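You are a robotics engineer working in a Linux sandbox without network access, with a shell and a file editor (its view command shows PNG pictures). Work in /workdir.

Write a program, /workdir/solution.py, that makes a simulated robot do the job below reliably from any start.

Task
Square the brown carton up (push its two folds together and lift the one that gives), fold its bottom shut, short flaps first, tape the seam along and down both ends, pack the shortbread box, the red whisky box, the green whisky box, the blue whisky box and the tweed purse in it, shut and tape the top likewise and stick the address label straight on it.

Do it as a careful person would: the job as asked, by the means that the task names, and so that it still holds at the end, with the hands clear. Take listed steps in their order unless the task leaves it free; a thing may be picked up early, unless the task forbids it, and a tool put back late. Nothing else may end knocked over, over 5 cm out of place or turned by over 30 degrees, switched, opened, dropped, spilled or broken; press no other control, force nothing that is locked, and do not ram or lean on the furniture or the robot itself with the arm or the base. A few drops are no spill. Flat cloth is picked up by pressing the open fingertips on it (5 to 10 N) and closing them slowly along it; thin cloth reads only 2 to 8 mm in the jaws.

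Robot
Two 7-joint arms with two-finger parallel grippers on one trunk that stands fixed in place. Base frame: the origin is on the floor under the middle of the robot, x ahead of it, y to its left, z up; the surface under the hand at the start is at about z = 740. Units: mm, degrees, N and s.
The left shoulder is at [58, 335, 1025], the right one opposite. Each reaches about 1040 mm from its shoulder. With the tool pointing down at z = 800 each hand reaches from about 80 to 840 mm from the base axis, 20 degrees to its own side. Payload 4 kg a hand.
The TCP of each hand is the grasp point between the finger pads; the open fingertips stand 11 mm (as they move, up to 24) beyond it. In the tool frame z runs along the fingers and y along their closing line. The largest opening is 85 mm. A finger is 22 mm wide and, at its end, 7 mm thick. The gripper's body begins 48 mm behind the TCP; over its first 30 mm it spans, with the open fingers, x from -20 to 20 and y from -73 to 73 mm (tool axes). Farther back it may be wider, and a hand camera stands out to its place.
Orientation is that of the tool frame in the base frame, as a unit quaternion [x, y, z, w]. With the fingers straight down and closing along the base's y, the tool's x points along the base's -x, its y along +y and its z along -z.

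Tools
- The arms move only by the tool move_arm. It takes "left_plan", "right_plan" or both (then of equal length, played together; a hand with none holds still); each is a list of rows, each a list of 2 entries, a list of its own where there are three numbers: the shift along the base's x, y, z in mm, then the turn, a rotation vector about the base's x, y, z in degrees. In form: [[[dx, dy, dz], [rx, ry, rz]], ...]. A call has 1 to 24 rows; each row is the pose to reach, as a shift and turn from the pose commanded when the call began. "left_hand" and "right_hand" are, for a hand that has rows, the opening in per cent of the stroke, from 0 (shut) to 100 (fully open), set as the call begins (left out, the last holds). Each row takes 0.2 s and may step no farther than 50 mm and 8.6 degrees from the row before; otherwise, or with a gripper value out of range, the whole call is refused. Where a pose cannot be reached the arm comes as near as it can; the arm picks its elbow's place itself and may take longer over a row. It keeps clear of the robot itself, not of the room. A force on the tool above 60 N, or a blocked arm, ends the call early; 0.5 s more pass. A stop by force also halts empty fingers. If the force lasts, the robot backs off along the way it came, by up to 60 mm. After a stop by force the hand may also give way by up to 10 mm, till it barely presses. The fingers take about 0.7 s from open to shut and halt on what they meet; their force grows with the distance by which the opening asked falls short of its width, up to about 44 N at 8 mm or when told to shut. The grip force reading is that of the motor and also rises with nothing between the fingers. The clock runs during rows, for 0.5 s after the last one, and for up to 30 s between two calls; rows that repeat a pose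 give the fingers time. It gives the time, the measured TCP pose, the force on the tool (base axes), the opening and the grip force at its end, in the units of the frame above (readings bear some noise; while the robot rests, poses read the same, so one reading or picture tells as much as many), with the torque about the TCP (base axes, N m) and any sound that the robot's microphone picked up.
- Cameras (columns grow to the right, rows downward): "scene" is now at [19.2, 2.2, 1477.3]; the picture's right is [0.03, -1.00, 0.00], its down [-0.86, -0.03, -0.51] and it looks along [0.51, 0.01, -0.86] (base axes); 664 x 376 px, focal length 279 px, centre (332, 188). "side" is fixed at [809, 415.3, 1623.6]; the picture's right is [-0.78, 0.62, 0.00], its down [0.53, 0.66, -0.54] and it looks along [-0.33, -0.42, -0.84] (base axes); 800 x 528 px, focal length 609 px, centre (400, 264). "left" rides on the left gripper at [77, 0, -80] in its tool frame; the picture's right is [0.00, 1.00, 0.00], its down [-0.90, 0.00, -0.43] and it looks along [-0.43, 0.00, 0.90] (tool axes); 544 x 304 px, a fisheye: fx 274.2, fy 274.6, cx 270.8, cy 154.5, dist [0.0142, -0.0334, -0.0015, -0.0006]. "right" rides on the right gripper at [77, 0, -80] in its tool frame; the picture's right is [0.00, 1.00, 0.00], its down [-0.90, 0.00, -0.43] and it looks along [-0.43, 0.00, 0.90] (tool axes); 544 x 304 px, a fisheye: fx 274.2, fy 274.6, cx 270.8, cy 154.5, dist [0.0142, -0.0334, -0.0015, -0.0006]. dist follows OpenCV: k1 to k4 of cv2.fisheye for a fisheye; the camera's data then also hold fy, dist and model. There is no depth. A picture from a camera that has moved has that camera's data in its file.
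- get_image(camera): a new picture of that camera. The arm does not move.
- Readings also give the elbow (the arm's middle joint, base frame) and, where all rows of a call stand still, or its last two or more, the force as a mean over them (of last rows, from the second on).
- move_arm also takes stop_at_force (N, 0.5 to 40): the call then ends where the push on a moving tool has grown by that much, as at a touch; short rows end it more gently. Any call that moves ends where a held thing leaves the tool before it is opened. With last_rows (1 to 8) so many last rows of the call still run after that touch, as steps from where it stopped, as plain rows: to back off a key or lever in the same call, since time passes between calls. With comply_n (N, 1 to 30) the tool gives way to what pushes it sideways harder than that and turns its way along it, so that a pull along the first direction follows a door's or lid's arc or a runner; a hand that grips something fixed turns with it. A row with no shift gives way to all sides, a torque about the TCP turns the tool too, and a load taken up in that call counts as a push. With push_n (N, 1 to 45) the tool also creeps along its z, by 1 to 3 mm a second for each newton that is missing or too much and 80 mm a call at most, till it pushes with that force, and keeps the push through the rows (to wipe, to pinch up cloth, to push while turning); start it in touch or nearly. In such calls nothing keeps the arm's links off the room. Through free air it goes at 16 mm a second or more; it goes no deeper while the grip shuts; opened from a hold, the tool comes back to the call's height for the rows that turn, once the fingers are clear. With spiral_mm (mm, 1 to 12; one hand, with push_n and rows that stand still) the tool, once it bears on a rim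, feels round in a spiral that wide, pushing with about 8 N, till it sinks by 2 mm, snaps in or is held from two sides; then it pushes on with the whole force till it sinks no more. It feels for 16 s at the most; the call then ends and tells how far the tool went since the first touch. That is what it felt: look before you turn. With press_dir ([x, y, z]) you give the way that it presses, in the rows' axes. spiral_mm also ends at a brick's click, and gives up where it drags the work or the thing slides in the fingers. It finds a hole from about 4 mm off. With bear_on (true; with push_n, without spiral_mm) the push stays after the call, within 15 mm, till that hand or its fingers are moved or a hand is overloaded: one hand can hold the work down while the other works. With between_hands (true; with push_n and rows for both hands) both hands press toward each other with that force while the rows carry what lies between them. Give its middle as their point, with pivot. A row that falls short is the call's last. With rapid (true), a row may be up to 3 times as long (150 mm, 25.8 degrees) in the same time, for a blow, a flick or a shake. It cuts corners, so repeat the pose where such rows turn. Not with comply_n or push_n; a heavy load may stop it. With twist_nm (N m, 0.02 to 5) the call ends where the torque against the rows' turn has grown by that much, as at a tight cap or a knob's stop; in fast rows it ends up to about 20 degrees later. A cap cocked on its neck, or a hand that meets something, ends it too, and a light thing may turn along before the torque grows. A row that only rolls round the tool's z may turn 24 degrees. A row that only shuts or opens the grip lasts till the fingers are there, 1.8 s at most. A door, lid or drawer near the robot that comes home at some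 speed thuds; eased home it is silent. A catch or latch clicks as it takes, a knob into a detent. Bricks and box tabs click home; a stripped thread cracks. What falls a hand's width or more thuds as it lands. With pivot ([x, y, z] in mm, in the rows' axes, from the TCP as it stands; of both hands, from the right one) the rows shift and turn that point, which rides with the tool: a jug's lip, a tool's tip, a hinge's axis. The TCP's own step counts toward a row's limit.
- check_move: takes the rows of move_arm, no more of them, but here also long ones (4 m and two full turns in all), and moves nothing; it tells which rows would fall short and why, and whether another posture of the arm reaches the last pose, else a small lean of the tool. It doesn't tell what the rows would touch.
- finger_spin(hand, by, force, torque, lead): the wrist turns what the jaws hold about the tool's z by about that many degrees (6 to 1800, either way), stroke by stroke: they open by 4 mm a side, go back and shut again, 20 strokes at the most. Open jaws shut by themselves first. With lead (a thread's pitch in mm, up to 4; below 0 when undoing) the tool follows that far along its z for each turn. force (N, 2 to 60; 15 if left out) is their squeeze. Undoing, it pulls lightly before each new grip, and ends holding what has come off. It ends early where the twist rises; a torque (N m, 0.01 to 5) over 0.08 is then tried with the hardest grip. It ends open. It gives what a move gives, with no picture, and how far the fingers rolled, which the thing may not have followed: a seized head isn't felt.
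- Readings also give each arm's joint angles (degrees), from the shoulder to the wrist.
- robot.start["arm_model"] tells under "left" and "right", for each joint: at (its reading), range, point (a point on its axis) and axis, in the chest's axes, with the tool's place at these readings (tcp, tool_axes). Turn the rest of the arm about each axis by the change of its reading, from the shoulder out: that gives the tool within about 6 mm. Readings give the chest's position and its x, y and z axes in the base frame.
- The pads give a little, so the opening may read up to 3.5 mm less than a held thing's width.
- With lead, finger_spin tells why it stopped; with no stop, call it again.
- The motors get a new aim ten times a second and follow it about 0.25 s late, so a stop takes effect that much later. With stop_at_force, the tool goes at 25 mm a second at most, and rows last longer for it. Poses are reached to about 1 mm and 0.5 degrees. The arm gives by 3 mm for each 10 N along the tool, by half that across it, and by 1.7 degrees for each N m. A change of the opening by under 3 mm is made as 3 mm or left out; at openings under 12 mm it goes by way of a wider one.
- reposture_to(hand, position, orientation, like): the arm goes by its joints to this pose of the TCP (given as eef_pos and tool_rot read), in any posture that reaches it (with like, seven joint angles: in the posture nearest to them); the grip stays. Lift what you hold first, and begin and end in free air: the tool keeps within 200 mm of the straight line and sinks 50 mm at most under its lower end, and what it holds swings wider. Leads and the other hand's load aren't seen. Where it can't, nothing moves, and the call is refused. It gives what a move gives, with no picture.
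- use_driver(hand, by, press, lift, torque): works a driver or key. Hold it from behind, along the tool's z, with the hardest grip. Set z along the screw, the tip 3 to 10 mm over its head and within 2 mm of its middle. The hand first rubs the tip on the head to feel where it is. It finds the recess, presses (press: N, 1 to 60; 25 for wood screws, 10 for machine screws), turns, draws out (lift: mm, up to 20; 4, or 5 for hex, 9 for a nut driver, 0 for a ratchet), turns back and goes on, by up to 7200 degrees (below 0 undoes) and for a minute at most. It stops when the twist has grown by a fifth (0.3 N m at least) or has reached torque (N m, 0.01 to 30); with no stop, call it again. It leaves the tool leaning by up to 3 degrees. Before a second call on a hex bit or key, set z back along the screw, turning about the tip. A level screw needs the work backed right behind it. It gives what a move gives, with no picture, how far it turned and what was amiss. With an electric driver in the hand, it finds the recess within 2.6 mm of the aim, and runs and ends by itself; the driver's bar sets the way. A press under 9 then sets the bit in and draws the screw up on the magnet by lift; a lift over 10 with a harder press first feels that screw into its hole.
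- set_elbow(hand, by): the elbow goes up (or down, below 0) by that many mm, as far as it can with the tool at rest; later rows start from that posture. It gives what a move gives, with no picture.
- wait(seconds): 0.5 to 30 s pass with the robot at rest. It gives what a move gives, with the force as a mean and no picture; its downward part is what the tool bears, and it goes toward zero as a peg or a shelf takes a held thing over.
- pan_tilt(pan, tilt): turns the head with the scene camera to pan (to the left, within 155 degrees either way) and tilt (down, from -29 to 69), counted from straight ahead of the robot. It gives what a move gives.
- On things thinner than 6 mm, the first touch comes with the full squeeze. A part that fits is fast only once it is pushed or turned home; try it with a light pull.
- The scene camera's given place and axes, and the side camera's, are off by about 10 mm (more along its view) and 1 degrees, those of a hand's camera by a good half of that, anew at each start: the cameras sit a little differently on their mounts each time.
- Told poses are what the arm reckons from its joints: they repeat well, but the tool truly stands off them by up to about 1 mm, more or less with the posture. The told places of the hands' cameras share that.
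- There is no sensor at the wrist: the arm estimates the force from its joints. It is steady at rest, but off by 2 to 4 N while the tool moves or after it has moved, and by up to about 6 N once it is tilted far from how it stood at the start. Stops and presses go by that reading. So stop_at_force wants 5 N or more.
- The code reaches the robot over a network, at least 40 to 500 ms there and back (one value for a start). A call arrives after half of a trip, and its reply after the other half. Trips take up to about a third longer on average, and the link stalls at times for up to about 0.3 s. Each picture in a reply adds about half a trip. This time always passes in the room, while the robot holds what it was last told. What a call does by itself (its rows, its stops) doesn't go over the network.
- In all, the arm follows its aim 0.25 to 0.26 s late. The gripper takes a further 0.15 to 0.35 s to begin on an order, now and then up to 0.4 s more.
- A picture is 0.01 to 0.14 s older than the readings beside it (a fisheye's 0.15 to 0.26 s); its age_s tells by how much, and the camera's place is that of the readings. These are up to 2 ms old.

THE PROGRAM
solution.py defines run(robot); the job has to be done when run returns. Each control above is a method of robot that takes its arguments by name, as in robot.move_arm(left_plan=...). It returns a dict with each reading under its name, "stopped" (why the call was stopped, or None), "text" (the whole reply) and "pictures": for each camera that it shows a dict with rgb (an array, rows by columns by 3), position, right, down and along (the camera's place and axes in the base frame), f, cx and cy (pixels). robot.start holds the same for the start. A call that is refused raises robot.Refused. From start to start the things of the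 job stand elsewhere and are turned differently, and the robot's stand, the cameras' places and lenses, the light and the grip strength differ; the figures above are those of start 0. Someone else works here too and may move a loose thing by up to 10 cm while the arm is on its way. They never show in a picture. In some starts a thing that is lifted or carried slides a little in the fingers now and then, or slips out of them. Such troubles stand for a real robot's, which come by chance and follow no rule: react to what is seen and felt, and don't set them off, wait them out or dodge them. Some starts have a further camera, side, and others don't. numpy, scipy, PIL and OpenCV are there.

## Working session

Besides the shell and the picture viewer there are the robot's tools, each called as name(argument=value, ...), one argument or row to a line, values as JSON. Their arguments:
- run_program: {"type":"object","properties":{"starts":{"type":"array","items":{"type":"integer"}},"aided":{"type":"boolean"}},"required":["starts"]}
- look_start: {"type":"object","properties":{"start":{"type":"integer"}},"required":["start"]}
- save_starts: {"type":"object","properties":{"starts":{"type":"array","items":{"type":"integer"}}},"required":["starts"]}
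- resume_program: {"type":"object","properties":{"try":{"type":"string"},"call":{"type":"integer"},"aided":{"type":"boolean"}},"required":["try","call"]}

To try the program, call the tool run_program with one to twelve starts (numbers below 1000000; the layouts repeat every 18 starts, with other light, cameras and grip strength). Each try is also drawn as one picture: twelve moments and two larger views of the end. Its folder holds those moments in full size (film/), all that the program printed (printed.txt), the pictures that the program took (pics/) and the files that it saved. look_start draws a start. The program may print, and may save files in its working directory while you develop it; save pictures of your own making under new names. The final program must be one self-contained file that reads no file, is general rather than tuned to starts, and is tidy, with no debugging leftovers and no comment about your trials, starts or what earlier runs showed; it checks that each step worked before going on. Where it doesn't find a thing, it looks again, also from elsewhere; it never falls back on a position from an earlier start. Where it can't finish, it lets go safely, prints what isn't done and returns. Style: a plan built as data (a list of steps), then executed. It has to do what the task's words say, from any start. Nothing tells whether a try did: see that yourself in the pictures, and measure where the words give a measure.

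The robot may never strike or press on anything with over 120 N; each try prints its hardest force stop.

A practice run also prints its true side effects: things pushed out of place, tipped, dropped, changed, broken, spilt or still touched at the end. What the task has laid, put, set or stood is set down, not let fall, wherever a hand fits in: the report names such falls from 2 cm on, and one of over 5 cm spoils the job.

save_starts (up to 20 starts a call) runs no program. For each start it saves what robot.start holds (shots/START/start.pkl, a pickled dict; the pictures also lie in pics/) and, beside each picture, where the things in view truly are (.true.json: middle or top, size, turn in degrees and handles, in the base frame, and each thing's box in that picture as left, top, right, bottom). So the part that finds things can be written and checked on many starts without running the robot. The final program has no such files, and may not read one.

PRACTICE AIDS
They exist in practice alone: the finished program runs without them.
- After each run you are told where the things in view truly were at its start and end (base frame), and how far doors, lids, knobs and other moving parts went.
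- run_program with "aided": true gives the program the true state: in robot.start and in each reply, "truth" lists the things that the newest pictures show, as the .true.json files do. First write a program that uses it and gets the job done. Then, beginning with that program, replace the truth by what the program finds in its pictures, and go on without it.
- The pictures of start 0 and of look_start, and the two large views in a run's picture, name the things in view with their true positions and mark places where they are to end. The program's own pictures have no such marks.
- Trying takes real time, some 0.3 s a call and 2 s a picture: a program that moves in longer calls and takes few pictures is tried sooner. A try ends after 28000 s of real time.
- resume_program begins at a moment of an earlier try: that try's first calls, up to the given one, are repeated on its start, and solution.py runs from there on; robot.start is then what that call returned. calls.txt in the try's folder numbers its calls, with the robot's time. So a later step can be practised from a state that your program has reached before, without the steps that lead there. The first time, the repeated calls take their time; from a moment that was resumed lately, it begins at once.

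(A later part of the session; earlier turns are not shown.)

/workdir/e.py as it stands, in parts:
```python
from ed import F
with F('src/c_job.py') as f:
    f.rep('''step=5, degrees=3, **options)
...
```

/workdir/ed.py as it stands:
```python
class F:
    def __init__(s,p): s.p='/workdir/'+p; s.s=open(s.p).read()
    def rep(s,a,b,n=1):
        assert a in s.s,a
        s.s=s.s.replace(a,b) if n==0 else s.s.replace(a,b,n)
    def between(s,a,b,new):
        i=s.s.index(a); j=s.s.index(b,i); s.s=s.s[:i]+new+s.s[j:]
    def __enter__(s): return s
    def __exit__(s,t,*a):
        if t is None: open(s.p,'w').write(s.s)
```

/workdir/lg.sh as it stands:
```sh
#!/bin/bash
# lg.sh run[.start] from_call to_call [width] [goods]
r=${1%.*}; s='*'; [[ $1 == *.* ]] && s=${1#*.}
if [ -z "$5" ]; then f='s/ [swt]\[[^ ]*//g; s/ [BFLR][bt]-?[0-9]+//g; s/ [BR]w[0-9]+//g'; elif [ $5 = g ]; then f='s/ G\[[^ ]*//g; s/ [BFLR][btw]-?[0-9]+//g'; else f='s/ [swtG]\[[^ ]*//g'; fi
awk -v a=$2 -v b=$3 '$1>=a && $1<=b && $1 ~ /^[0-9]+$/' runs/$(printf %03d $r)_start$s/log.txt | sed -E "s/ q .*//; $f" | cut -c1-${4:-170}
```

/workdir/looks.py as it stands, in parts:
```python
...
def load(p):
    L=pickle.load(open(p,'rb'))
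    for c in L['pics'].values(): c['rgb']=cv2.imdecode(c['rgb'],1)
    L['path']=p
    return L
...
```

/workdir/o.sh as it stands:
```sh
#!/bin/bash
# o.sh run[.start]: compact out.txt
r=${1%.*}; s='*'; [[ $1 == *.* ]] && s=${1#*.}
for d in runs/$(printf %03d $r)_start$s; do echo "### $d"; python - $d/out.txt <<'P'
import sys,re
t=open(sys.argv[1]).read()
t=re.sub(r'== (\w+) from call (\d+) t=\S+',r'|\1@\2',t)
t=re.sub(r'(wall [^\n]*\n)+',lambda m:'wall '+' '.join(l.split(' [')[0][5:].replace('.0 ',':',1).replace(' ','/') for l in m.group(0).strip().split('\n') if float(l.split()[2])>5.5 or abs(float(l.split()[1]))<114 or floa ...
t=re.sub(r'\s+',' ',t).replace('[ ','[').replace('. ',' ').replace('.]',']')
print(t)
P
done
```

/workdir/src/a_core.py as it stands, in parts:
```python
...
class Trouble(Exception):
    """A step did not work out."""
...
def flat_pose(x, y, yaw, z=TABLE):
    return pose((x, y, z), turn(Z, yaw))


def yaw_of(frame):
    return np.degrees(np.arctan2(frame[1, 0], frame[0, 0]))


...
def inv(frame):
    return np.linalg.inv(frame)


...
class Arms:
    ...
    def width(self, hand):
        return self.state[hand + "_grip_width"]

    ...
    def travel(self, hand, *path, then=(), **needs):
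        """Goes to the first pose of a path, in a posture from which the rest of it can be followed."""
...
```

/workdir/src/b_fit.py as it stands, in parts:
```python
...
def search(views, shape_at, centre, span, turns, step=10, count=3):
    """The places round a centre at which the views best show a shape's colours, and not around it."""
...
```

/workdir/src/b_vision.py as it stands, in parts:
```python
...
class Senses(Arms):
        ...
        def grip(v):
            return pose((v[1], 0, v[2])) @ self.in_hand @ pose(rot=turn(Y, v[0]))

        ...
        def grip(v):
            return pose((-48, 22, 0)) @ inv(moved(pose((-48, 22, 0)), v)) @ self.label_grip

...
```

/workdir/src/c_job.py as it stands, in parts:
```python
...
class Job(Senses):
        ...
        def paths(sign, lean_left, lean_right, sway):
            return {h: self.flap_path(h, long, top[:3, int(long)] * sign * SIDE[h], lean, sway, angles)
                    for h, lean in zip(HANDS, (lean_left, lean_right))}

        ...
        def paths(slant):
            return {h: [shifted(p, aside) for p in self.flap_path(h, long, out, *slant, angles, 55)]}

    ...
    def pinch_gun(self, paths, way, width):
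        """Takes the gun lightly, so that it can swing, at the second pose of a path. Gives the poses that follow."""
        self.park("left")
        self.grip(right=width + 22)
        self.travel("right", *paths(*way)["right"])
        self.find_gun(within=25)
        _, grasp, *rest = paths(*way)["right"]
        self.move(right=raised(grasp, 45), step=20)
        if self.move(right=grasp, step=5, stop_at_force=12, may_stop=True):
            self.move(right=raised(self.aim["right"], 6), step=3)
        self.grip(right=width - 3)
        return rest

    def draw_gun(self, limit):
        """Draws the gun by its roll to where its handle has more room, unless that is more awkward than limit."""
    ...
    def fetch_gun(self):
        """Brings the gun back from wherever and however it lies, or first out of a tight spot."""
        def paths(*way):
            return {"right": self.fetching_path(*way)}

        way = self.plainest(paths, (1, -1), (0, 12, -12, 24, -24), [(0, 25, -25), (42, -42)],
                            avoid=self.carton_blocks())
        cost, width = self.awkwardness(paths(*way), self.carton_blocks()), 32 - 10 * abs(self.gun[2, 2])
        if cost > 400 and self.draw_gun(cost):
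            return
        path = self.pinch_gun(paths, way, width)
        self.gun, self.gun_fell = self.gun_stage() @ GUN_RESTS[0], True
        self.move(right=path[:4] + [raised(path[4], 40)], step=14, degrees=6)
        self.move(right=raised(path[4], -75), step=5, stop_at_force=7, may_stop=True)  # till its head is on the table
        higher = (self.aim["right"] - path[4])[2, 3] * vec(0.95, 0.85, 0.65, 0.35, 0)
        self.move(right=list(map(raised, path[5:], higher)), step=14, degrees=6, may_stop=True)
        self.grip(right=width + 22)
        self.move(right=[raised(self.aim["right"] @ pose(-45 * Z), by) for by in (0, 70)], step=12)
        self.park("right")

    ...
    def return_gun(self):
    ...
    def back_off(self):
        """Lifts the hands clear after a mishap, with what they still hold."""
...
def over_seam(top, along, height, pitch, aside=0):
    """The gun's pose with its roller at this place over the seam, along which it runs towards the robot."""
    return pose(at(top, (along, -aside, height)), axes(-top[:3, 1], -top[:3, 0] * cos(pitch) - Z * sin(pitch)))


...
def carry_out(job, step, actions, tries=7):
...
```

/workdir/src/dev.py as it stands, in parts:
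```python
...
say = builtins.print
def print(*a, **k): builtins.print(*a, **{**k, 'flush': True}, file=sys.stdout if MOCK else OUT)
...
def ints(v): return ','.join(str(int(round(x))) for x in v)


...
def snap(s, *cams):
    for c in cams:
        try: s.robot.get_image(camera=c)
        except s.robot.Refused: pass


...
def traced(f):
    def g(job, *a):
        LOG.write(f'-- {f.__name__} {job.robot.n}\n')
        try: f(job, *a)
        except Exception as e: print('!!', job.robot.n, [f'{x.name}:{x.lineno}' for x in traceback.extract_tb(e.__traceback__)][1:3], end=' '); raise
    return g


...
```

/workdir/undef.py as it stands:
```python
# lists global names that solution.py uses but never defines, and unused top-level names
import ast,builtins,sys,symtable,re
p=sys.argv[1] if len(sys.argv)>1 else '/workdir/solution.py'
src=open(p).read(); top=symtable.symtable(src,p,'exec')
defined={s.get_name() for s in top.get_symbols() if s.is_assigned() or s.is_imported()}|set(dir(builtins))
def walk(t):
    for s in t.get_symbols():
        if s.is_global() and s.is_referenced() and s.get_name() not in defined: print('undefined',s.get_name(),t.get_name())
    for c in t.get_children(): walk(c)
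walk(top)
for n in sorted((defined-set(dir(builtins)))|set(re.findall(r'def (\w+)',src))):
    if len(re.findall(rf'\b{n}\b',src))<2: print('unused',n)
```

run_program(
  starts=[91,74,63,66,43],
  aided=true,
)

```text
start 91: the program ran to its end; ended at 1211 s after 486 calls; force stops 0; side effects: none; picture: runs/077_start91/film.png
truly, at the start (base frame, mm): brown carton middle [442.0, 50.0, 742.0], turned -95.0 degrees; shortbread box middle [674.0, 105.0, 758.0], turned 13.0 degrees; brown carton inside top [397.0, 54.0, 818.0], turned -95.0 degrees; whisky box middle [348.0, 270.0, 758.0], turned -96.0 degrees; whisky box middle [417.0, 263.0, 758.0], turned -94.0 degrees; whisky box middle [487.0, 257.0, 758.0], turned -97.0 degrees; tweed purse middle [627.0, 5.0, 752.0], turned -96.0 degrees; address label middle [657.0, -332.0, 815.0], turned -95.0 degrees; blue connector middle [496.0, 396.0, 748.0], turned 175.0 degrees; red connector middle [446.0, 400.0, 748.0], turned 175.0 degrees; white connector middle [396.0, 405.0, 748.0], turned 175.0 degrees; yellow connector middle [348.0, 409.0, 748.0], turned 175.0 degrees; brown carton back wall middle [428.0, -99.0, 751.0], turned to 178.0 degrees (shut 90.0, open 0.0); brown carton right wall middle [424.0, -134.0, 744.0], turned to 2.0 degrees (shut 90.0, open 0.0); brown carton back top flap middle [516.0, -108.0, 751.0], turned to 0.0 degrees (shut 90.0, open 0.0); brown carton back bottom flap middle [339.0, -91.0, 751.0], turned to 0.0 degrees (shut 90.0, open 0.0)
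truly, at the end (base frame, mm): brown carton middle [445.0, 180.0, 866.0], turned -173.0 degrees; shortbread box middle [674.0, 105.0, 758.0], turned 13.0 degrees; brown carton inside top [455.0, 104.0, 911.0], turned -173.0 degrees; whisky box middle [348.0, 270.0, 758.0], turned -96.0 degrees; whisky box middle [418.0, 265.0, 758.0], turned -94.0 degrees; whisky box middle [498.0, 273.0, 758.0], turned -91.0 degrees; tweed purse middle [627.0, 5.0, 752.0], turned -96.0 degrees; address label middle [657.0, -332.0, 815.0], turned -95.0 degrees; red tape gun middle [432.0, -286.0, 769.0], turned -6.0 degrees; oak stave middle [433.0, -431.0, 815.0], turned -5.0 degrees; oak stave middle [429.0, -468.0, 815.0], turned -5.0 degrees; oak stave middle [496.0, -437.0, 815.0], turned -5.0 degrees; oak stave middle [493.0, -474.0, 815.0], turned -5.0 degrees; small hoop middle [313.0, -455.0, 747.0], turned 85.0 degrees; oak stave middle [426.0, -504.0, 815.0], turned -5.0 degrees; oak stave middle [489.0, -510.0, 815.0], turned -5.0 degrees
truly, parts that move: brown carton back wall turns from 90 (shut) to 0 (open) degrees: 178 at the start, 45.5 to 178 on the way, 92.6 at the end; brown carton right wall turns from 90 (shut) to 0 (open) degrees: 2 at the start, 2 to 134.5 on the way, 87.4 at the end; brown carton back top flap turns from 90 (shut) to 0 (open) degrees: 0 at the start, -0.1 to 1.8 on the way, 0.8 at the end; brown carton back bottom flap turns from 90 (shut) to 0 (open) degrees: 0 at the start, 0 to 90.3 on the way, 90.3 at the end; brown carton right bottom flap turns from 90 (shut) to 0 (open) degrees: -0 at the start, -0 to 149.3 on the way, 90.5 at the end; brown carton front bottom flap turns from 90 (shut) to 0 (open) degrees: 0 at the start, -0.2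 to 90.3 on the way, 90.3 at the end; brown carton left bottom flap turns from 90 (shut) to 0 (open) degrees: 0 at the start, 0 to 149 on the way, 90.4 at the end; brown carton left wall turns from 90 (shut) to 0 (open) degrees: 2 at the start, 2 to 96.4 on the way, 87.4 at the end
ALL OK

start 74: the program ran to its end; ended at 1004 s after 433 calls; force stops 0; side effects: none; picture: runs/077_start74/film.png
truly, at the start (base frame, mm): brown carton middle [503.0, 200.0, 742.0], turned -87.0 degrees; shortbread box middle [741.0, 212.0, 758.0], turned 91.0 degrees; brown carton inside top [458.0, 198.0, 818.0], turned -87.0 degrees; whisky box middle [379.0, 404.0, 758.0], turned -88.0 degrees; whisky box middle [448.0, 408.0, 758.0], turned -86.0 degrees; whisky box middle [706.0, 312.0, 758.0], turned 17.0 degrees; tweed purse middle [761.0, 431.0, 752.0], turned -17.0 degrees; address label middle [770.0, -147.0, 815.0], turned -87.0 degrees; brown carton back bottom flap middle [421.0, 46.0, 751.0], turned to 0.0 degrees (shut 90.0, open 0.0); brown carton right bottom flap middle [427.0, 11.0, 744.0], turned to -0.0 degrees (shut 90.0, open 0.0); blue connector middle [507.0, 550.0, 748.0], turned -177.0 degrees; red connector middle [457.0, 547.0, 748.0], turned -177.0 degrees; white connector middle [407.0, 545.0, 748.0], turned -177.0 degrees; brown carton back wall middle [510.0, 51.0, 751.0], turned to 178.0 degrees (shut 90.0, open 0.0); brown carton right wall middle [512.0, 15.0, 744.0], turned to 2.0 degrees (shut 90.0, open 0.0); yellow connector middle [359.0, 543.0, 748.0], turned -177.0 degrees
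truly, at the end (base frame, mm): brown carton middle [442.0, 258.0, 866.0], turned -173.0 degrees; shortbread box middle [743.0, 218.0, 758.0], turned 91.0 degrees; brown carton inside top [451.0, 182.0, 911.0], turned -173.0 degrees; whisky box middle [379.0, 404.0, 758.0], turned -88.0 degrees; whisky box middle [449.0, 415.0, 758.0], turned -86.0 degrees; whisky box middle [706.0, 312.0, 758.0], turned 17.0 degrees; tweed purse middle [761.0, 431.0, 752.0], turned -17.0 degrees; address label middle [770.0, -147.0, 815.0], turned -87.0 degrees; red tape gun middle [549.0, -136.0, 769.0], turned 2.0 degrees; oak stave middle [562.0, -277.0, 815.0], turned 3.0 degrees; oak stave middle [626.0, -274.0, 815.0], turned 3.0 degrees; oak stave middle [564.0, -314.0, 815.0], turned 3.0 degrees; oak stave middle [628.0, -311.0, 815.0], turned 3.0 degrees; small hoop middle [447.0, -318.0, 747.0], turned 93.0 degrees; oak stave middle [566.0, -351.0, 815.0], turned 3.0 degrees; oak stave middle [630.0, -348.0, 815.0], turned 3.0 degrees
truly, parts that move: brown carton back bottom flap turns from 90 (shut) to 0 (open) degrees: 0 at the start, 0 to 90.3 on the way, 90.3 at the end; brown carton right bottom flap turns from 90 (shut) to 0 (open) degrees: -0 at the start, -0 to 149.6 on the way, 90.8 at the end; brown carton back wall turns from 90 (shut) to 0 (open) degrees: 178 at the start, 45 to 178 on the way, 92.5 at the end; brown carton right wall turns from 90 (shut) to 0 (open) degrees: 2 at the start, 2 to 135 on the way, 87.5 at the end; brown carton front bottom flap turns from 90 (shut) to 0 (open) degrees: 0 at the start, 0 to 90.3 on the way, 90.3 at the end; brown carton back top flap turns from 90 (shut) to 0 (open) degrees: 0 at the start, 0 to 2.2 on the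 way, 0.7 at the end; brown carton right top flap turns from 90 (shut) to 0 (open) degrees: -0 at the start, -0 to 0.1 on the way, 0.1 at the end; brown carton left bottom flap turns from 90 (shut) to 0 (open) degrees: 0 at the start, 0 to 148.9 on the way, 90.4 at the end
ALL OK

start 63: the program ran to its end; ended at 1911 s after 721 calls; force stops 0; side effects: none; picture: runs/077_start63/film.png
truly, at the start (base frame, mm): brown carton middle [559.0, 115.0, 742.0], turned -94.0 degrees; shortbread box middle [816.0, 100.0, 758.0], turned -112.0 degrees; brown carton inside top [515.0, 118.0, 818.0], turned -94.0 degrees; whisky box middle [459.0, 332.0, 758.0], turned -94.0 degrees; whisky box middle [529.0, 328.0, 758.0], turned -92.0 degrees; whisky box middle [668.0, 284.0, 758.0], turned 28.0 degrees; tweed purse middle [803.0, 240.0, 752.0], turned 94.0 degrees; address label middle [786.0, -260.0, 815.0], turned -94.0 degrees; brown carton left bottom flap middle [477.0, 156.0, 748.0], turned to 0.0 degrees (shut 90.0, open 0.0); brown carton left wall middle [561.0, 150.0, 748.0], turned to 2.0 degrees (shut 90.0, open 0.0); brown carton front bottom flap middle [470.0, 121.0, 742.0], turned to 0.0 degrees (shut 90.0, open 0.0); yellow connector middle [455.0, 472.0, 748.0], turned 176.0 degrees; white connector middle [503.0, 469.0, 748.0], turned 176.0 degrees; red connector middle [553.0, 465.0, 748.0], turned 176.0 degrees; brown carton back bottom flap middle [461.0, -29.0, 751.0], turned to 0.0 degrees (shut 90.0, open 0.0); brown carton back wall middle [550.0, -34.0, 751.0], turned to 178.0 degrees (shut 90.0, open 0.0)
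truly, at the end (base frame, mm): brown carton middle [520.0, 228.0, 866.0], turned -174.0 degrees; shortbread box middle [833.0, 112.0, 758.0], turned -127.0 degrees; brown carton inside top [528.0, 151.0, 911.0], turned -174.0 degrees; whisky box middle [459.0, 332.0, 758.0], turned -94.0 degrees; whisky box middle [529.0, 339.0, 758.0], turned -90.0 degrees; whisky box middle [669.0, 291.0, 758.0], turned 23.0 degrees; tweed purse middle [803.0, 240.0, 752.0], turned 94.0 degrees; address label middle [786.0, -260.0, 815.0], turned -94.0 degrees; red tape gun middle [567.0, -225.0, 769.0], turned -4.0 degrees; oak stave middle [565.0, -366.0, 815.0], turned -4.0 degrees; oak stave middle [562.0, -403.0, 815.0], turned -4.0 degrees; oak stave middle [628.0, -370.0, 815.0], turned -4.0 degrees; oak stave middle [626.0, -407.0, 815.0], turned -4.0 degrees; small hoop middle [446.0, -394.0, 747.0], turned 86.0 degrees; oak stave middle [560.0, -439.0, 815.0], turned -4.0 degrees; oak stave middle [624.0, -444.0, 815.0], turned -4.0 degrees
truly, parts that move: brown carton left bottom flap turns from 90 (shut) to 0 (open) degrees: 0 at the start, 0 to 148.1 on the way, 90 at the end; brown carton left wall turns from 90 (shut) to 0 (open) degrees: 2 at the start, 2 to 96.9 on the way, 87.5 at the end; brown carton front bottom flap turns from 90 (shut) to 0 (open) degrees: 0 at the start, 0 to 90.3 on the way, 90.3 at the end; brown carton back bottom flap turns from 90 (shut) to 0 (open) degrees: 0 at the start, 0 to 90.3 on the way, 90.3 at the end; brown carton back wall turns from 90 (shut) to 0 (open) degrees: 178 at the start, 45.6 to 178 on the way, 92.5 at the end; brown carton back top flap turns from 90 (shut) to 0 (open) degrees: 0 at the start, -0.1 to 2.1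 on the way, 0.9 at the end; brown carton right bottom flap turns from 90 (shut) to 0 (open) degrees: -0 at the start, -0 to 149.6 on the way, 90.6 at the end; brown carton front top flap turns from 90 (shut) to 0 (open) degrees: 0 at the start, -0.8 to 2 on the way, 1.5 at the end
ALL OK

start 66: the program ran to its end; ended at 1022 s after 418 calls; force stops 0; side effects: none; picture: runs/077_start66/film.png
truly, at the start (base frame, mm): brown carton middle [452.0, -11.0, 742.0], turned -83.0 degrees; shortbread box middle [515.0, 255.0, 758.0], turned -69.0 degrees; brown carton inside top [408.0, -17.0, 818.0], turned -83.0 degrees; whisky box middle [348.0, 138.0, 758.0], turned 10.0 degrees; whisky box middle [335.0, 237.0, 758.0], turned -129.0 degrees; whisky box middle [660.0, 213.0, 758.0], turned 98.0 degrees; tweed purse middle [670.0, 10.0, 752.0], turned 10.0 degrees; address label middle [736.0, -338.0, 815.0], turned -116.0 degrees; brown carton back wall middle [471.0, -160.0, 751.0], turned to 178.0 degrees (shut 90.0, open 0.0); brown carton back bottom flap middle [382.0, -171.0, 751.0], turned to 0.0 degrees (shut 90.0, open 0.0); brown carton right wall middle [475.0, -195.0, 744.0], turned to 2.0 degrees (shut 90.0, open 0.0); brown carton right bottom flap middle [391.0, -205.0, 744.0], turned to -0.0 degrees (shut 90.0, open 0.0); brown carton back top flap middle [559.0, -149.0, 751.0], turned to 0.0 degrees (shut 90.0, open 0.0); brown carton right top flap middle [559.0, -185.0, 744.0], turned to -0.0 degrees (shut 90.0, open 0.0); blue connector middle [421.0, 344.0, 748.0], turned -175.0 degrees; brown carton front bottom flap middle [364.0, -22.0, 742.0], turned to 0.0 degrees (shut 90.0, open 0.0)
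truly, at the end (base frame, mm): brown carton middle [343.0, 85.0, 866.0], turned -147.0 degrees; shortbread box middle [515.0, 255.0, 758.0], turned -69.0 degrees; brown carton inside top [385.0, 21.0, 911.0], turned -147.0 degrees; whisky box middle [342.0, 161.0, 758.0], turned 14.0 degrees; whisky box middle [335.0, 237.0, 758.0], turned -129.0 degrees; whisky box middle [660.0, 213.0, 758.0], turned 98.0 degrees; tweed purse middle [667.0, 14.0, 752.0], turned 4.0 degrees; address label middle [736.0, -338.0, 815.0], turned -116.0 degrees; red tape gun middle [459.0, -354.0, 769.0], turned 6.0 degrees; oak stave middle [503.0, -481.0, 815.0], turned 5.0 degrees; oak stave middle [506.0, -517.0, 815.0], turned 5.0 degrees; oak stave middle [566.0, -475.0, 815.0], turned 5.0 degrees; small hoop middle [389.0, -525.0, 747.0], turned 95.0 degrees; oak stave middle [509.0, -554.0, 815.0], turned 5.0 degrees; oak stave middle [569.0, -512.0, 815.0], turned 5.0 degrees; oak stave middle [572.0, -549.0, 815.0], turned 5.0 degrees
truly, parts that move: brown carton back wall turns from 90 (shut) to 0 (open) degrees: 178 at the start, 45 to 178 on the way, 92.5 at the end; brown carton back bottom flap turns from 90 (shut) to 0 (open) degrees: 0 at the start, 0 to 90.3 on the way, 90.2 at the end; brown carton right wall turns from 90 (shut) to 0 (open) degrees: 2 at the start, 2 to 135 on the way, 87.5 at the end; brown carton right bottom flap turns from 90 (shut) to 0 (open) degrees: -0 at the start, -0 to 149.1 on the way, 90.1 at the end; brown carton back top flap turns from 90 (shut) to 0 (open) degrees: 0 at the start, -0.5 to 2 on the way, 0.6 at the end; brown carton right top flap turns from 90 (shut) to 0 (open) degrees: -0 at the start, -0 to -0 on the way,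 -0 at the end; brown carton front bottom flap turns from 90 (shut) to 0 (open) degrees: 0 at the start, 0 to 90.3 on the way, 90.3 at the end; brown carton left bottom flap turns from 90 (shut) to 0 (open) degrees: 0 at the start, 0 to 148.4 on the way, 90 at the end
ALL OK

start 43: the program ran to its end; ended at 1176 s after 478 calls; force stops 0; side effects: none; picture: runs/077_start43/film.png
truly, at the start (base frame, mm): brown carton middle [506.0, -77.0, 742.0], turned -122.0 degrees; shortbread box middle [630.0, 142.0, 758.0], turned -91.0 degrees; brown carton inside top [468.0, -54.0, 818.0], turned -122.0 degrees; whisky box middle [406.0, 213.0, 758.0], turned -94.0 degrees; whisky box middle [519.0, 160.0, 758.0], turned -128.0 degrees; whisky box middle [711.0, 135.0, 758.0], turned 67.0 degrees; tweed purse middle [738.0, -56.0, 752.0], turned -144.0 degrees; address label middle [778.0, -406.0, 815.0], turned -106.0 degrees; red connector middle [504.0, 308.0, 748.0], turned 175.0 degrees; brown carton back wall middle [427.0, -205.0, 751.0], turned to 178.0 degrees (shut 90.0, open 0.0); white connector middle [454.0, 313.0, 748.0], turned 175.0 degrees; blue connector middle [554.0, 303.0, 748.0], turned 175.0 degrees; brown carton back bottom flap middle [352.0, -158.0, 751.0], turned to 0.0 degrees (shut 90.0, open 0.0); brown carton right wall middle [409.0, -235.0, 744.0], turned to 2.0 degrees (shut 90.0, open 0.0); yellow connector middle [407.0, 317.0, 748.0], turned 175.0 degrees; brown carton back top flap middle [503.0, -252.0, 751.0], turned to 0.0 degrees (shut 90.0, open 0.0)
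truly, at the end (base frame, mm): brown carton middle [458.0, 57.0, 866.0], turned -167.0 degrees; shortbread box middle [630.0, 142.0, 758.0], turned -91.0 degrees; brown carton inside top [476.0, -18.0, 911.0], turned -167.0 degrees; whisky box middle [406.0, 213.0, 758.0], turned -94.0 degrees; whisky box middle [521.0, 167.0, 758.0], turned -128.0 degrees; whisky box middle [711.0, 135.0, 758.0], turned 67.0 degrees; tweed purse middle [734.0, -47.0, 752.0], turned -148.0 degrees; address label middle [778.0, -406.0, 815.0], turned -106.0 degrees; red tape gun middle [488.0, -397.0, 769.0], turned -4.0 degrees; oak stave middle [492.0, -523.0, 815.0], turned -5.0 degrees; oak stave middle [489.0, -560.0, 815.0], turned -5.0 degrees; oak stave middle [556.0, -529.0, 815.0], turned -5.0 degrees; small hoop middle [373.0, -548.0, 747.0], turned 85.0 degrees; oak stave middle [553.0, -566.0, 815.0], turned -5.0 degrees; oak stave middle [486.0, -597.0, 815.0], turned -5.0 degrees; oak stave middle [549.0, -602.0, 815.0], turned -5.0 degrees
truly, parts that move: brown carton back wall turns from 90 (shut) to 0 (open) degrees: 178 at the start, 47.8 to 178 on the way, 92.6 at the end; brown carton back bottom flap turns from 90 (shut) to 0 (open) degrees: 0 at the start, 0 to 90.3 on the way, 90.3 at the end; brown carton right wall turns from 90 (shut) to 0 (open) degrees: 2 at the start, 2 to 132.2 on the way, 87.4 at the end; brown carton back top flap turns from 90 (shut) to 0 (open) degrees: 0 at the start, -0.4 to 2.1 on the way, 0.1 at the end; brown carton right bottom flap turns from 90 (shut) to 0 (open) degrees: -0 at the start, -0 to 149 on the way, 90.3 at the end; brown carton right top flap turns from 90 (shut) to 0 (open) degrees: -0 at the start, -0 to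 -0 on the way, -0 at the end; brown carton front bottom flap turns from 90 (shut) to 0 (open) degrees: 0 at the start, 0 to 90.3 on the way, 90.3 at the end; brown carton left bottom flap turns from 90 (shut) to 0 (open) degrees: 0 at the start, 0 to 149.3 on the way, 90.6 at the end
ALL OK
```

```bash
cd /workdir; ./o.sh 77 | sed -E 's/.*\|tape1/tape1/; s/wall [-0-9:./ ]+//; s/\[[0-9]+ tape gun ([0-9]+%)[^]]*\]/\1/g; s/\[.take_gun[^]]*\]//g; s/; the commanded pose is now the measured one//g' | cut -c1-1500
```

```text
### runs/077_start43
tape1@195 held -2,-1,-1d 78% held -3,1,0d 78% [-127.5 -50.1] [-5.5 -2.8 -0.7] 22.1 flaps [79 96] tape [18 19 19 21 21 21 22 22 21 21 22 22 22 22 22 23] [9.7 9.4 8.6] |onside@281 DROP 320 299 89% fetch 305 227,-154,29 0,0,10 -153 DROP 270 341 67% fetch 355 204,-165,146 4,-9,0 172 72% DROP 310 390 90% fetch 396 228,-140,29 0,0,10 -138 !! 429  take: stopped in row 20 (right hand): the held thing left the tool 88% fetch 434 282,-310,29 0,0,10 -77 
### runs/077_start63
tape1@194 held 0,-0,-0d 94% held -0,-0,-0d 95% [-122 -45.3] [-8.3 -1.5 -4.8] 22.3 flaps [75 79] tape [20 20 21 21 21 21 21 21 21 21 20 21 21 21 21 20] [7.2 7 6.3] |onside@280 !! 293  take: stopped in row 17 (right hand): the held thing left the tool 87% fetch 298 239,-311,29 0,0,10 -73 84% DROP 320 334 88% fetch 340 210,-124,29 0,0,10 -150 58% fetch 363 210,-124,29 0,0,10 -150 70% fetch 392 209,-119,29 0,0,10 -153 56% fetch 415 206,-125,29 0,0,10 -152 !! 434  take: the gun does not lie ready 61% fetch 439 189,-131,29 0,0,10 -153 DROP 270 473 85% fetch 488 152,-105,29 0,0,10 -135 DROP 310 525 93% fetch 531 233,-142,29 0,0,10 -142 58% fetch 555 233,-137,29 0,0,10 -144 71% fetch 583 234,-135,29 0,0,10 -147 55% fetch 604 234,-132,29 0,0,10 -148 !! 623  take: the gun does not lie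 ready 68% fetch 634 227,-135,29 0,0,10 -149 61% fetch 656 227,-132,29 0,0,10 -150 67% fetch 677 205,-119,29 0,0,10 -162 
### runs/077_start66
tape1@199 held 0,1,0d 84% held -1,1,-0d 79% [-121.2 -46.6] [-6.4 -1.5 -2 ] 22.0 flaps [82 95] tape [12 11 12 21 21 21 22 22 22 21 22 22 22 23 21 21] [8 7.7 7.6] |onside@284 DROP 320 297 90% fetch 303 318,-374,29 0,0,-10 -103 78% DROP 270 335 89% fetch 341 206,-6,29 0,0,10 -173 DROP 310 373 90% fetch 379 179,-197,29 0,0,10 -127 
### runs/077_start74
tape1@198 held -4,-2,1d 87% held -4,-3,1d 84% [-122.8 -47.3] [-8.4 -2.5 -3.2] 22.0 flaps [80 94] tape [21 21 21 22 21 22 22 22 21 22 22 22 23 23 22 23] [8.5 7.6 7.5] |onside@283 DROP 320 301 74% fetch 307 118,-188,29 0,0,10 -162 77% DROP 270 342 72% fetch 348 292,-196,146 4,-9,0 -142 72% 89% DROP 310 384 85% fetch 390 189,-162,29 0,0,10 -136 
### runs/077_start91
tape1@209 held -5,-0,-0d 94% held -5,-0,0d 86% [-119.6 -49.9] [-3.3 3.1 -0.9] 21.8 flaps [78 93] tape [17 17 18 21 21 21 21 21 21 21 21 21 22 22 22 22] [14 14.1 14 ] |onside@297 DROP 320 312 81% fetch 318 221,-139,29 0,0,10 -149 89% DROP 270 354 64% fetch 360 289,-202,146 4,-9,0 -151 66% 83% DROP 310 396 50% 66% fetch 444 260,-249,115 0,-10,0 -179 80% 80% 
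```

```bash
cd /workdir && ./lg.sh 77.63 346 358 | cut -c1-210; echo; ./lg.sh 77.63 444 456 | cut -c1-210; echo; ./lg.sh 77.63 538 548 | cut -c1-210
```

```text
348 l330,400,1080 F0,0,-1 w85 r814,42,819 F1,-2,0 w44 C[531,213,866]y-177t90 G[720,-30,769]y-152t0 Lw88 
349 l330,400,1080 F0,-1,-1 w85 r814,44,803 F0,-1,1 w44 C[531,213,866]y-177t90 G[720,-30,769]y-152t0 Lw88 ['stopped in row 7 (right hand): the force on the tool changed by
350 l330,400,1080 F0,-1,-1 w85 r814,45,808 F0,0,-1 w44 C[531,213,866]y-177t90 G[720,-30,769]y-152t0 Lw88 
351 l330,400,1080 F0,-1,-1 w85 r814,45,809 F0,0,1 w19 C[531,213,866]y-177t90 G[720,-31,769]y-152t0 Lw88 
352 l330,400,1080 F0,-1,-1 w85 r658,-21,1082 F1,-1,-1 w19 C[531,213,866]y-177t90 G[720,-31,769]y-152t0 Lw88 
353 l330,400,1080 F0,0,-2 w85 r586,-202,1084 F0,-1,-1 w19 C[531,213,866]y-177t90 
354 l331,400,1080 F0,0,-1 w85 r593,-235,1064 F1,-1,-3 w19 C[531,213,866]y-177t90 
355 l330,400,1080 F1,0,-2 w85 r593,-234,949 F1,-2,-2 w19 C[531,213,866]y-177t90 
356 l330,400,1080 F0,0,-1 w85 r388,-222,790 F2,-3,0 w19 C[531,213,866]y-177t90 
357 l330,400,1080 F0,0,-1 w85 r389,-222,777 F1,-2,-1 w19 C[531,213,866]y-177t90 
358 l330,400,1080 F0,0,-1 w85 r389,-222,777 F1,-2,-1 w44 C[531,213,866]y-177t90 

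446 l330,400,1080 F1,-1,0 w85 r798,23,818 F0,-1,-1 w44 C[531,213,866]y-177t90 G[700,-45,769]y-154t0 Lw88 
447 l330,400,1080 F1,-1,0 w85 r798,23,774 F0,-1,-1 w44 C[531,213,866]y-177t90 G[700,-45,769]y-154t0 Lw88 
448 l330,400,1080 F1,-1,0 w85 r798,24,776 F0,-1,0 w22 C[531,213,866]y-177t90 G[700,-42,776]y-155t11 Lw88 
449 l331,400,1080 F1,-1,1 w85 r669,-31,1060 F-1,-2,-4 w22 C[531,213,866]y-177t90 G[637,-84,930]y-137t68 Lw88 
450 l331,400,1080 F0,-1,0 w85 r592,-192,1086 F0,-2,-4 w22 C[531,213,866]y-177t90 G[659,-204,954]y-24t68 
451 l331,400,1080 F0,-2,0 w85 r592,-235,1063 F-1,-3,-6 w22 C[531,213,866]y-177t90 G[659,-224,931]y-5t70 
452 l331,400,1080 F0,-2,0 w85 r592,-235,1022 F0,0,-2 w22 C[531,213,866]y-177t90 G[657,-224,890]y-6t71 ['stopped in row 11 (right hand): the force on the tool changed by a
453 l330,400,1080 F0,-1,-1 w85 r386,-221,844 F-1,-2,-2 w22 C[531,213,866]y-177t90 G[513,-213,804]y-4t14 
454 l330,400,1080 F0,0,0 w85 r390,-222,776 F0,-2,-2 w22 C[531,213,866]y-177t90 G[516,-213,769]y-4t0 
455 l330,400,1080 F0,0,0 w85 r390,-222,776 F1,-3,-2 w44 C[531,213,866]y-177t90 G[516,-213,769]y-4t0 
456 l330,400,1080 F0,0,0 w85 r405,-223,890 F1,0,0 w44 C[531,213,866]y-177t90 G[516,-213,769]y-4t0 

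540 l330,400,1080 F1,-3,0 w85 r818,60,819 F0,-2,-1 w44 C[520,228,866]y-174t90 G[737,-28,769]y-143t0 Lw88 
541 l330,400,1080 F1,-3,-1 w85 r818,65,800 F0,-2,1 w46 C[520,228,866]y-174t90 G[739,-30,769]y-145t0 Lw88 ['stopped in row 8 (right hand): the force on the tool changed by
542 l330,400,1080 F1,-3,-1 w85 r818,65,806 F0,-3,0 w45 C[520,228,866]y-174t90 G[739,-30,769]y-145t0 Lw88 
543 l330,400,1080 F1,-3,-1 w85 r818,66,805 F-1,-1,-1 w19 C[520,228,866]y-174t90 G[739,-30,769]y-146t0 Lw88 
544 l331,400,1080 F1,-2,0 w85 r658,-22,1081 F0,-1,-3 w19 C[520,228,866]y-174t90 G[739,-30,769]y-146t0 Lw88 
545 l330,400,1080 F0,-2,0 w85 r581,-217,1084 F0,-2,0 w19 C[520,228,866]y-174t90 
546 l330,400,1080 F1,-1,0 w85 r593,-234,1063 F0,0,-2 w19 C[520,228,866]y-174t90 
547 l330,400,1080 F1,-1,0 w85 r593,-234,948 F-1,-1,0 w19 C[520,228,866]y-174t90 
548 l330,400,1080 F2,-2,0 w85 r388,-221,789 F0,-2,0 w19 C[520,228,866]y-174t90 
```

```bash
cd /workdir && python - <<'E'
from ed import F
with F('src/c_job.py') as f:
    f.rep('''        self.grip(right=width + 22)
        self.travel("right", *paths(*way)["right"])''','''        self.grip(right=width + 30 + 10 * (self.setbacks % 3))
        self.travel("right", *paths(*way)["right"])''')
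    f.rep('''        path = self.pinch_gun(paths, way, width)
''','''        path = self.pinch_gun(paths, way, width)
        if self.width("right") < width - 2.4:
            raise Trouble("the fingers have missed the gun's handle")
''')
E
grep -n "w{" src/dev.py | cut -c1-250; python - <<'E'
import re,glob
for d in sorted(glob.glob('/workdir/runs/07[57]_start*')):
    L=[l for l in open(d+'/log.txt') if l[:1].isdigit()]; W=[(l.split()[0],int(re.search(r' r\S+ F\S+ w(\d+)',l)[1])) for l in L if re.search(r' r\S+ F\S+ w(\d+)',l)]
    print(d[-11:],[f'{a[1]}>{b[1]}' for a,b in zip(W,W[1:]) if a[1] in (44,45,46,54,55,56) and b[1]<40])
E
```

```text
49:    line = f"{s.robot.n} " + ' '.join(f"{h[0]}{ints(l[h + '_eef_pos'])} F{ints(l[h + '_ft_force'])} w{l[h + '_grip_width']:.0f}" for h in HANDS) + ' ' + tr(l)
075_start24 ['54>38', '44>30', '54>28', '54>32']
075_start43 ['45>22', '44>22', '44>34', '54>36']
075_start57 ['45>22', '44>22', '44>22', '44>22', '55>38']
075_start63 ['55>38', '45>25', '44>22']
075_start66 []
075_start74 ['54>38', '54>38']
077_start43 ['44>34', '44>22', '45>22', '44>22', '44>22', '44>22']
077_start63 ['44>33', '44>22', '44>19', '44>18', '44>22', '44>24', '44>22', '44>22', '44>22', '44>22', '45>19', '46>19', '44>19', '44>22', '44>19', '44>23', '44>22', '44>22']
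077_start66 ['44>29', '44>22', '44>22', '44>22', '44>22', '44>22']
077_start74 ['44>22', '44>22', '55>37', '44>22', '44>22']
077_start91 ['44>23', '44>22', '55>34']
```

```bash
cd /workdir && sed -i 's/< width - 2.4:/< width - 2:/' src/c_job.py && cat > pre5.py <<'E'
_fetch, _draw = Job.fetch_gun, Job.draw_gun
FORCE = [0]
def fetch(s):
    print('fetch', s.robot.n, ints((inv(s.room) @ s.gun)[:3, 3]), ints(10 * s.gun[2, 0:3]), round(yaw_of(s.gun)))
    if FORCE[0]:
        r = s.draw_gun(600); FORCE[0] = 0
        if r: return
    _fetch(s)
def draw(s, limit):
    r = _draw(s, limit); print('draw', round(limit), r, s.robot.n, 'to', ints((inv(s.room) @ s.gun)[:2, 3])); return r
Job.fetch_gun, Job.draw_gun = fetch, draw
for d, y, yaw in ((320, -250, 0), (270, -170, 0), (300, -200, -15), (0, 0, 0)):
    if not carry_out(job, 'take', [(traced(Job.take_gun),)], 5): say('FAILED', d); job.snap('side', 'scene'); break
    if d == 0: job.return_gun(); say('ALL OK'); break
    try: job.travel('right', over_seam(job.room @ flat_pose(d, y, yaw, 0), 0, 165, 85) @ job.in_hand)
    except Trouble as e: print('travel', e)
    job.load['right'], job.in_hand, job.gun_fell = [], None, True
    print('DROP', d, job.robot.n)
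    job.grip(right=85); job.back_off()
E
python mk.py stop=tape1 post=/workdir/pre5.py; python undef.py | grep undefined
```

```text
undefined self top
undefined LOG report
undefined LOG rate
undefined LOG route
undefined LOG easiest
undefined LOG note
undefined LOG g
undefined LOG run
```

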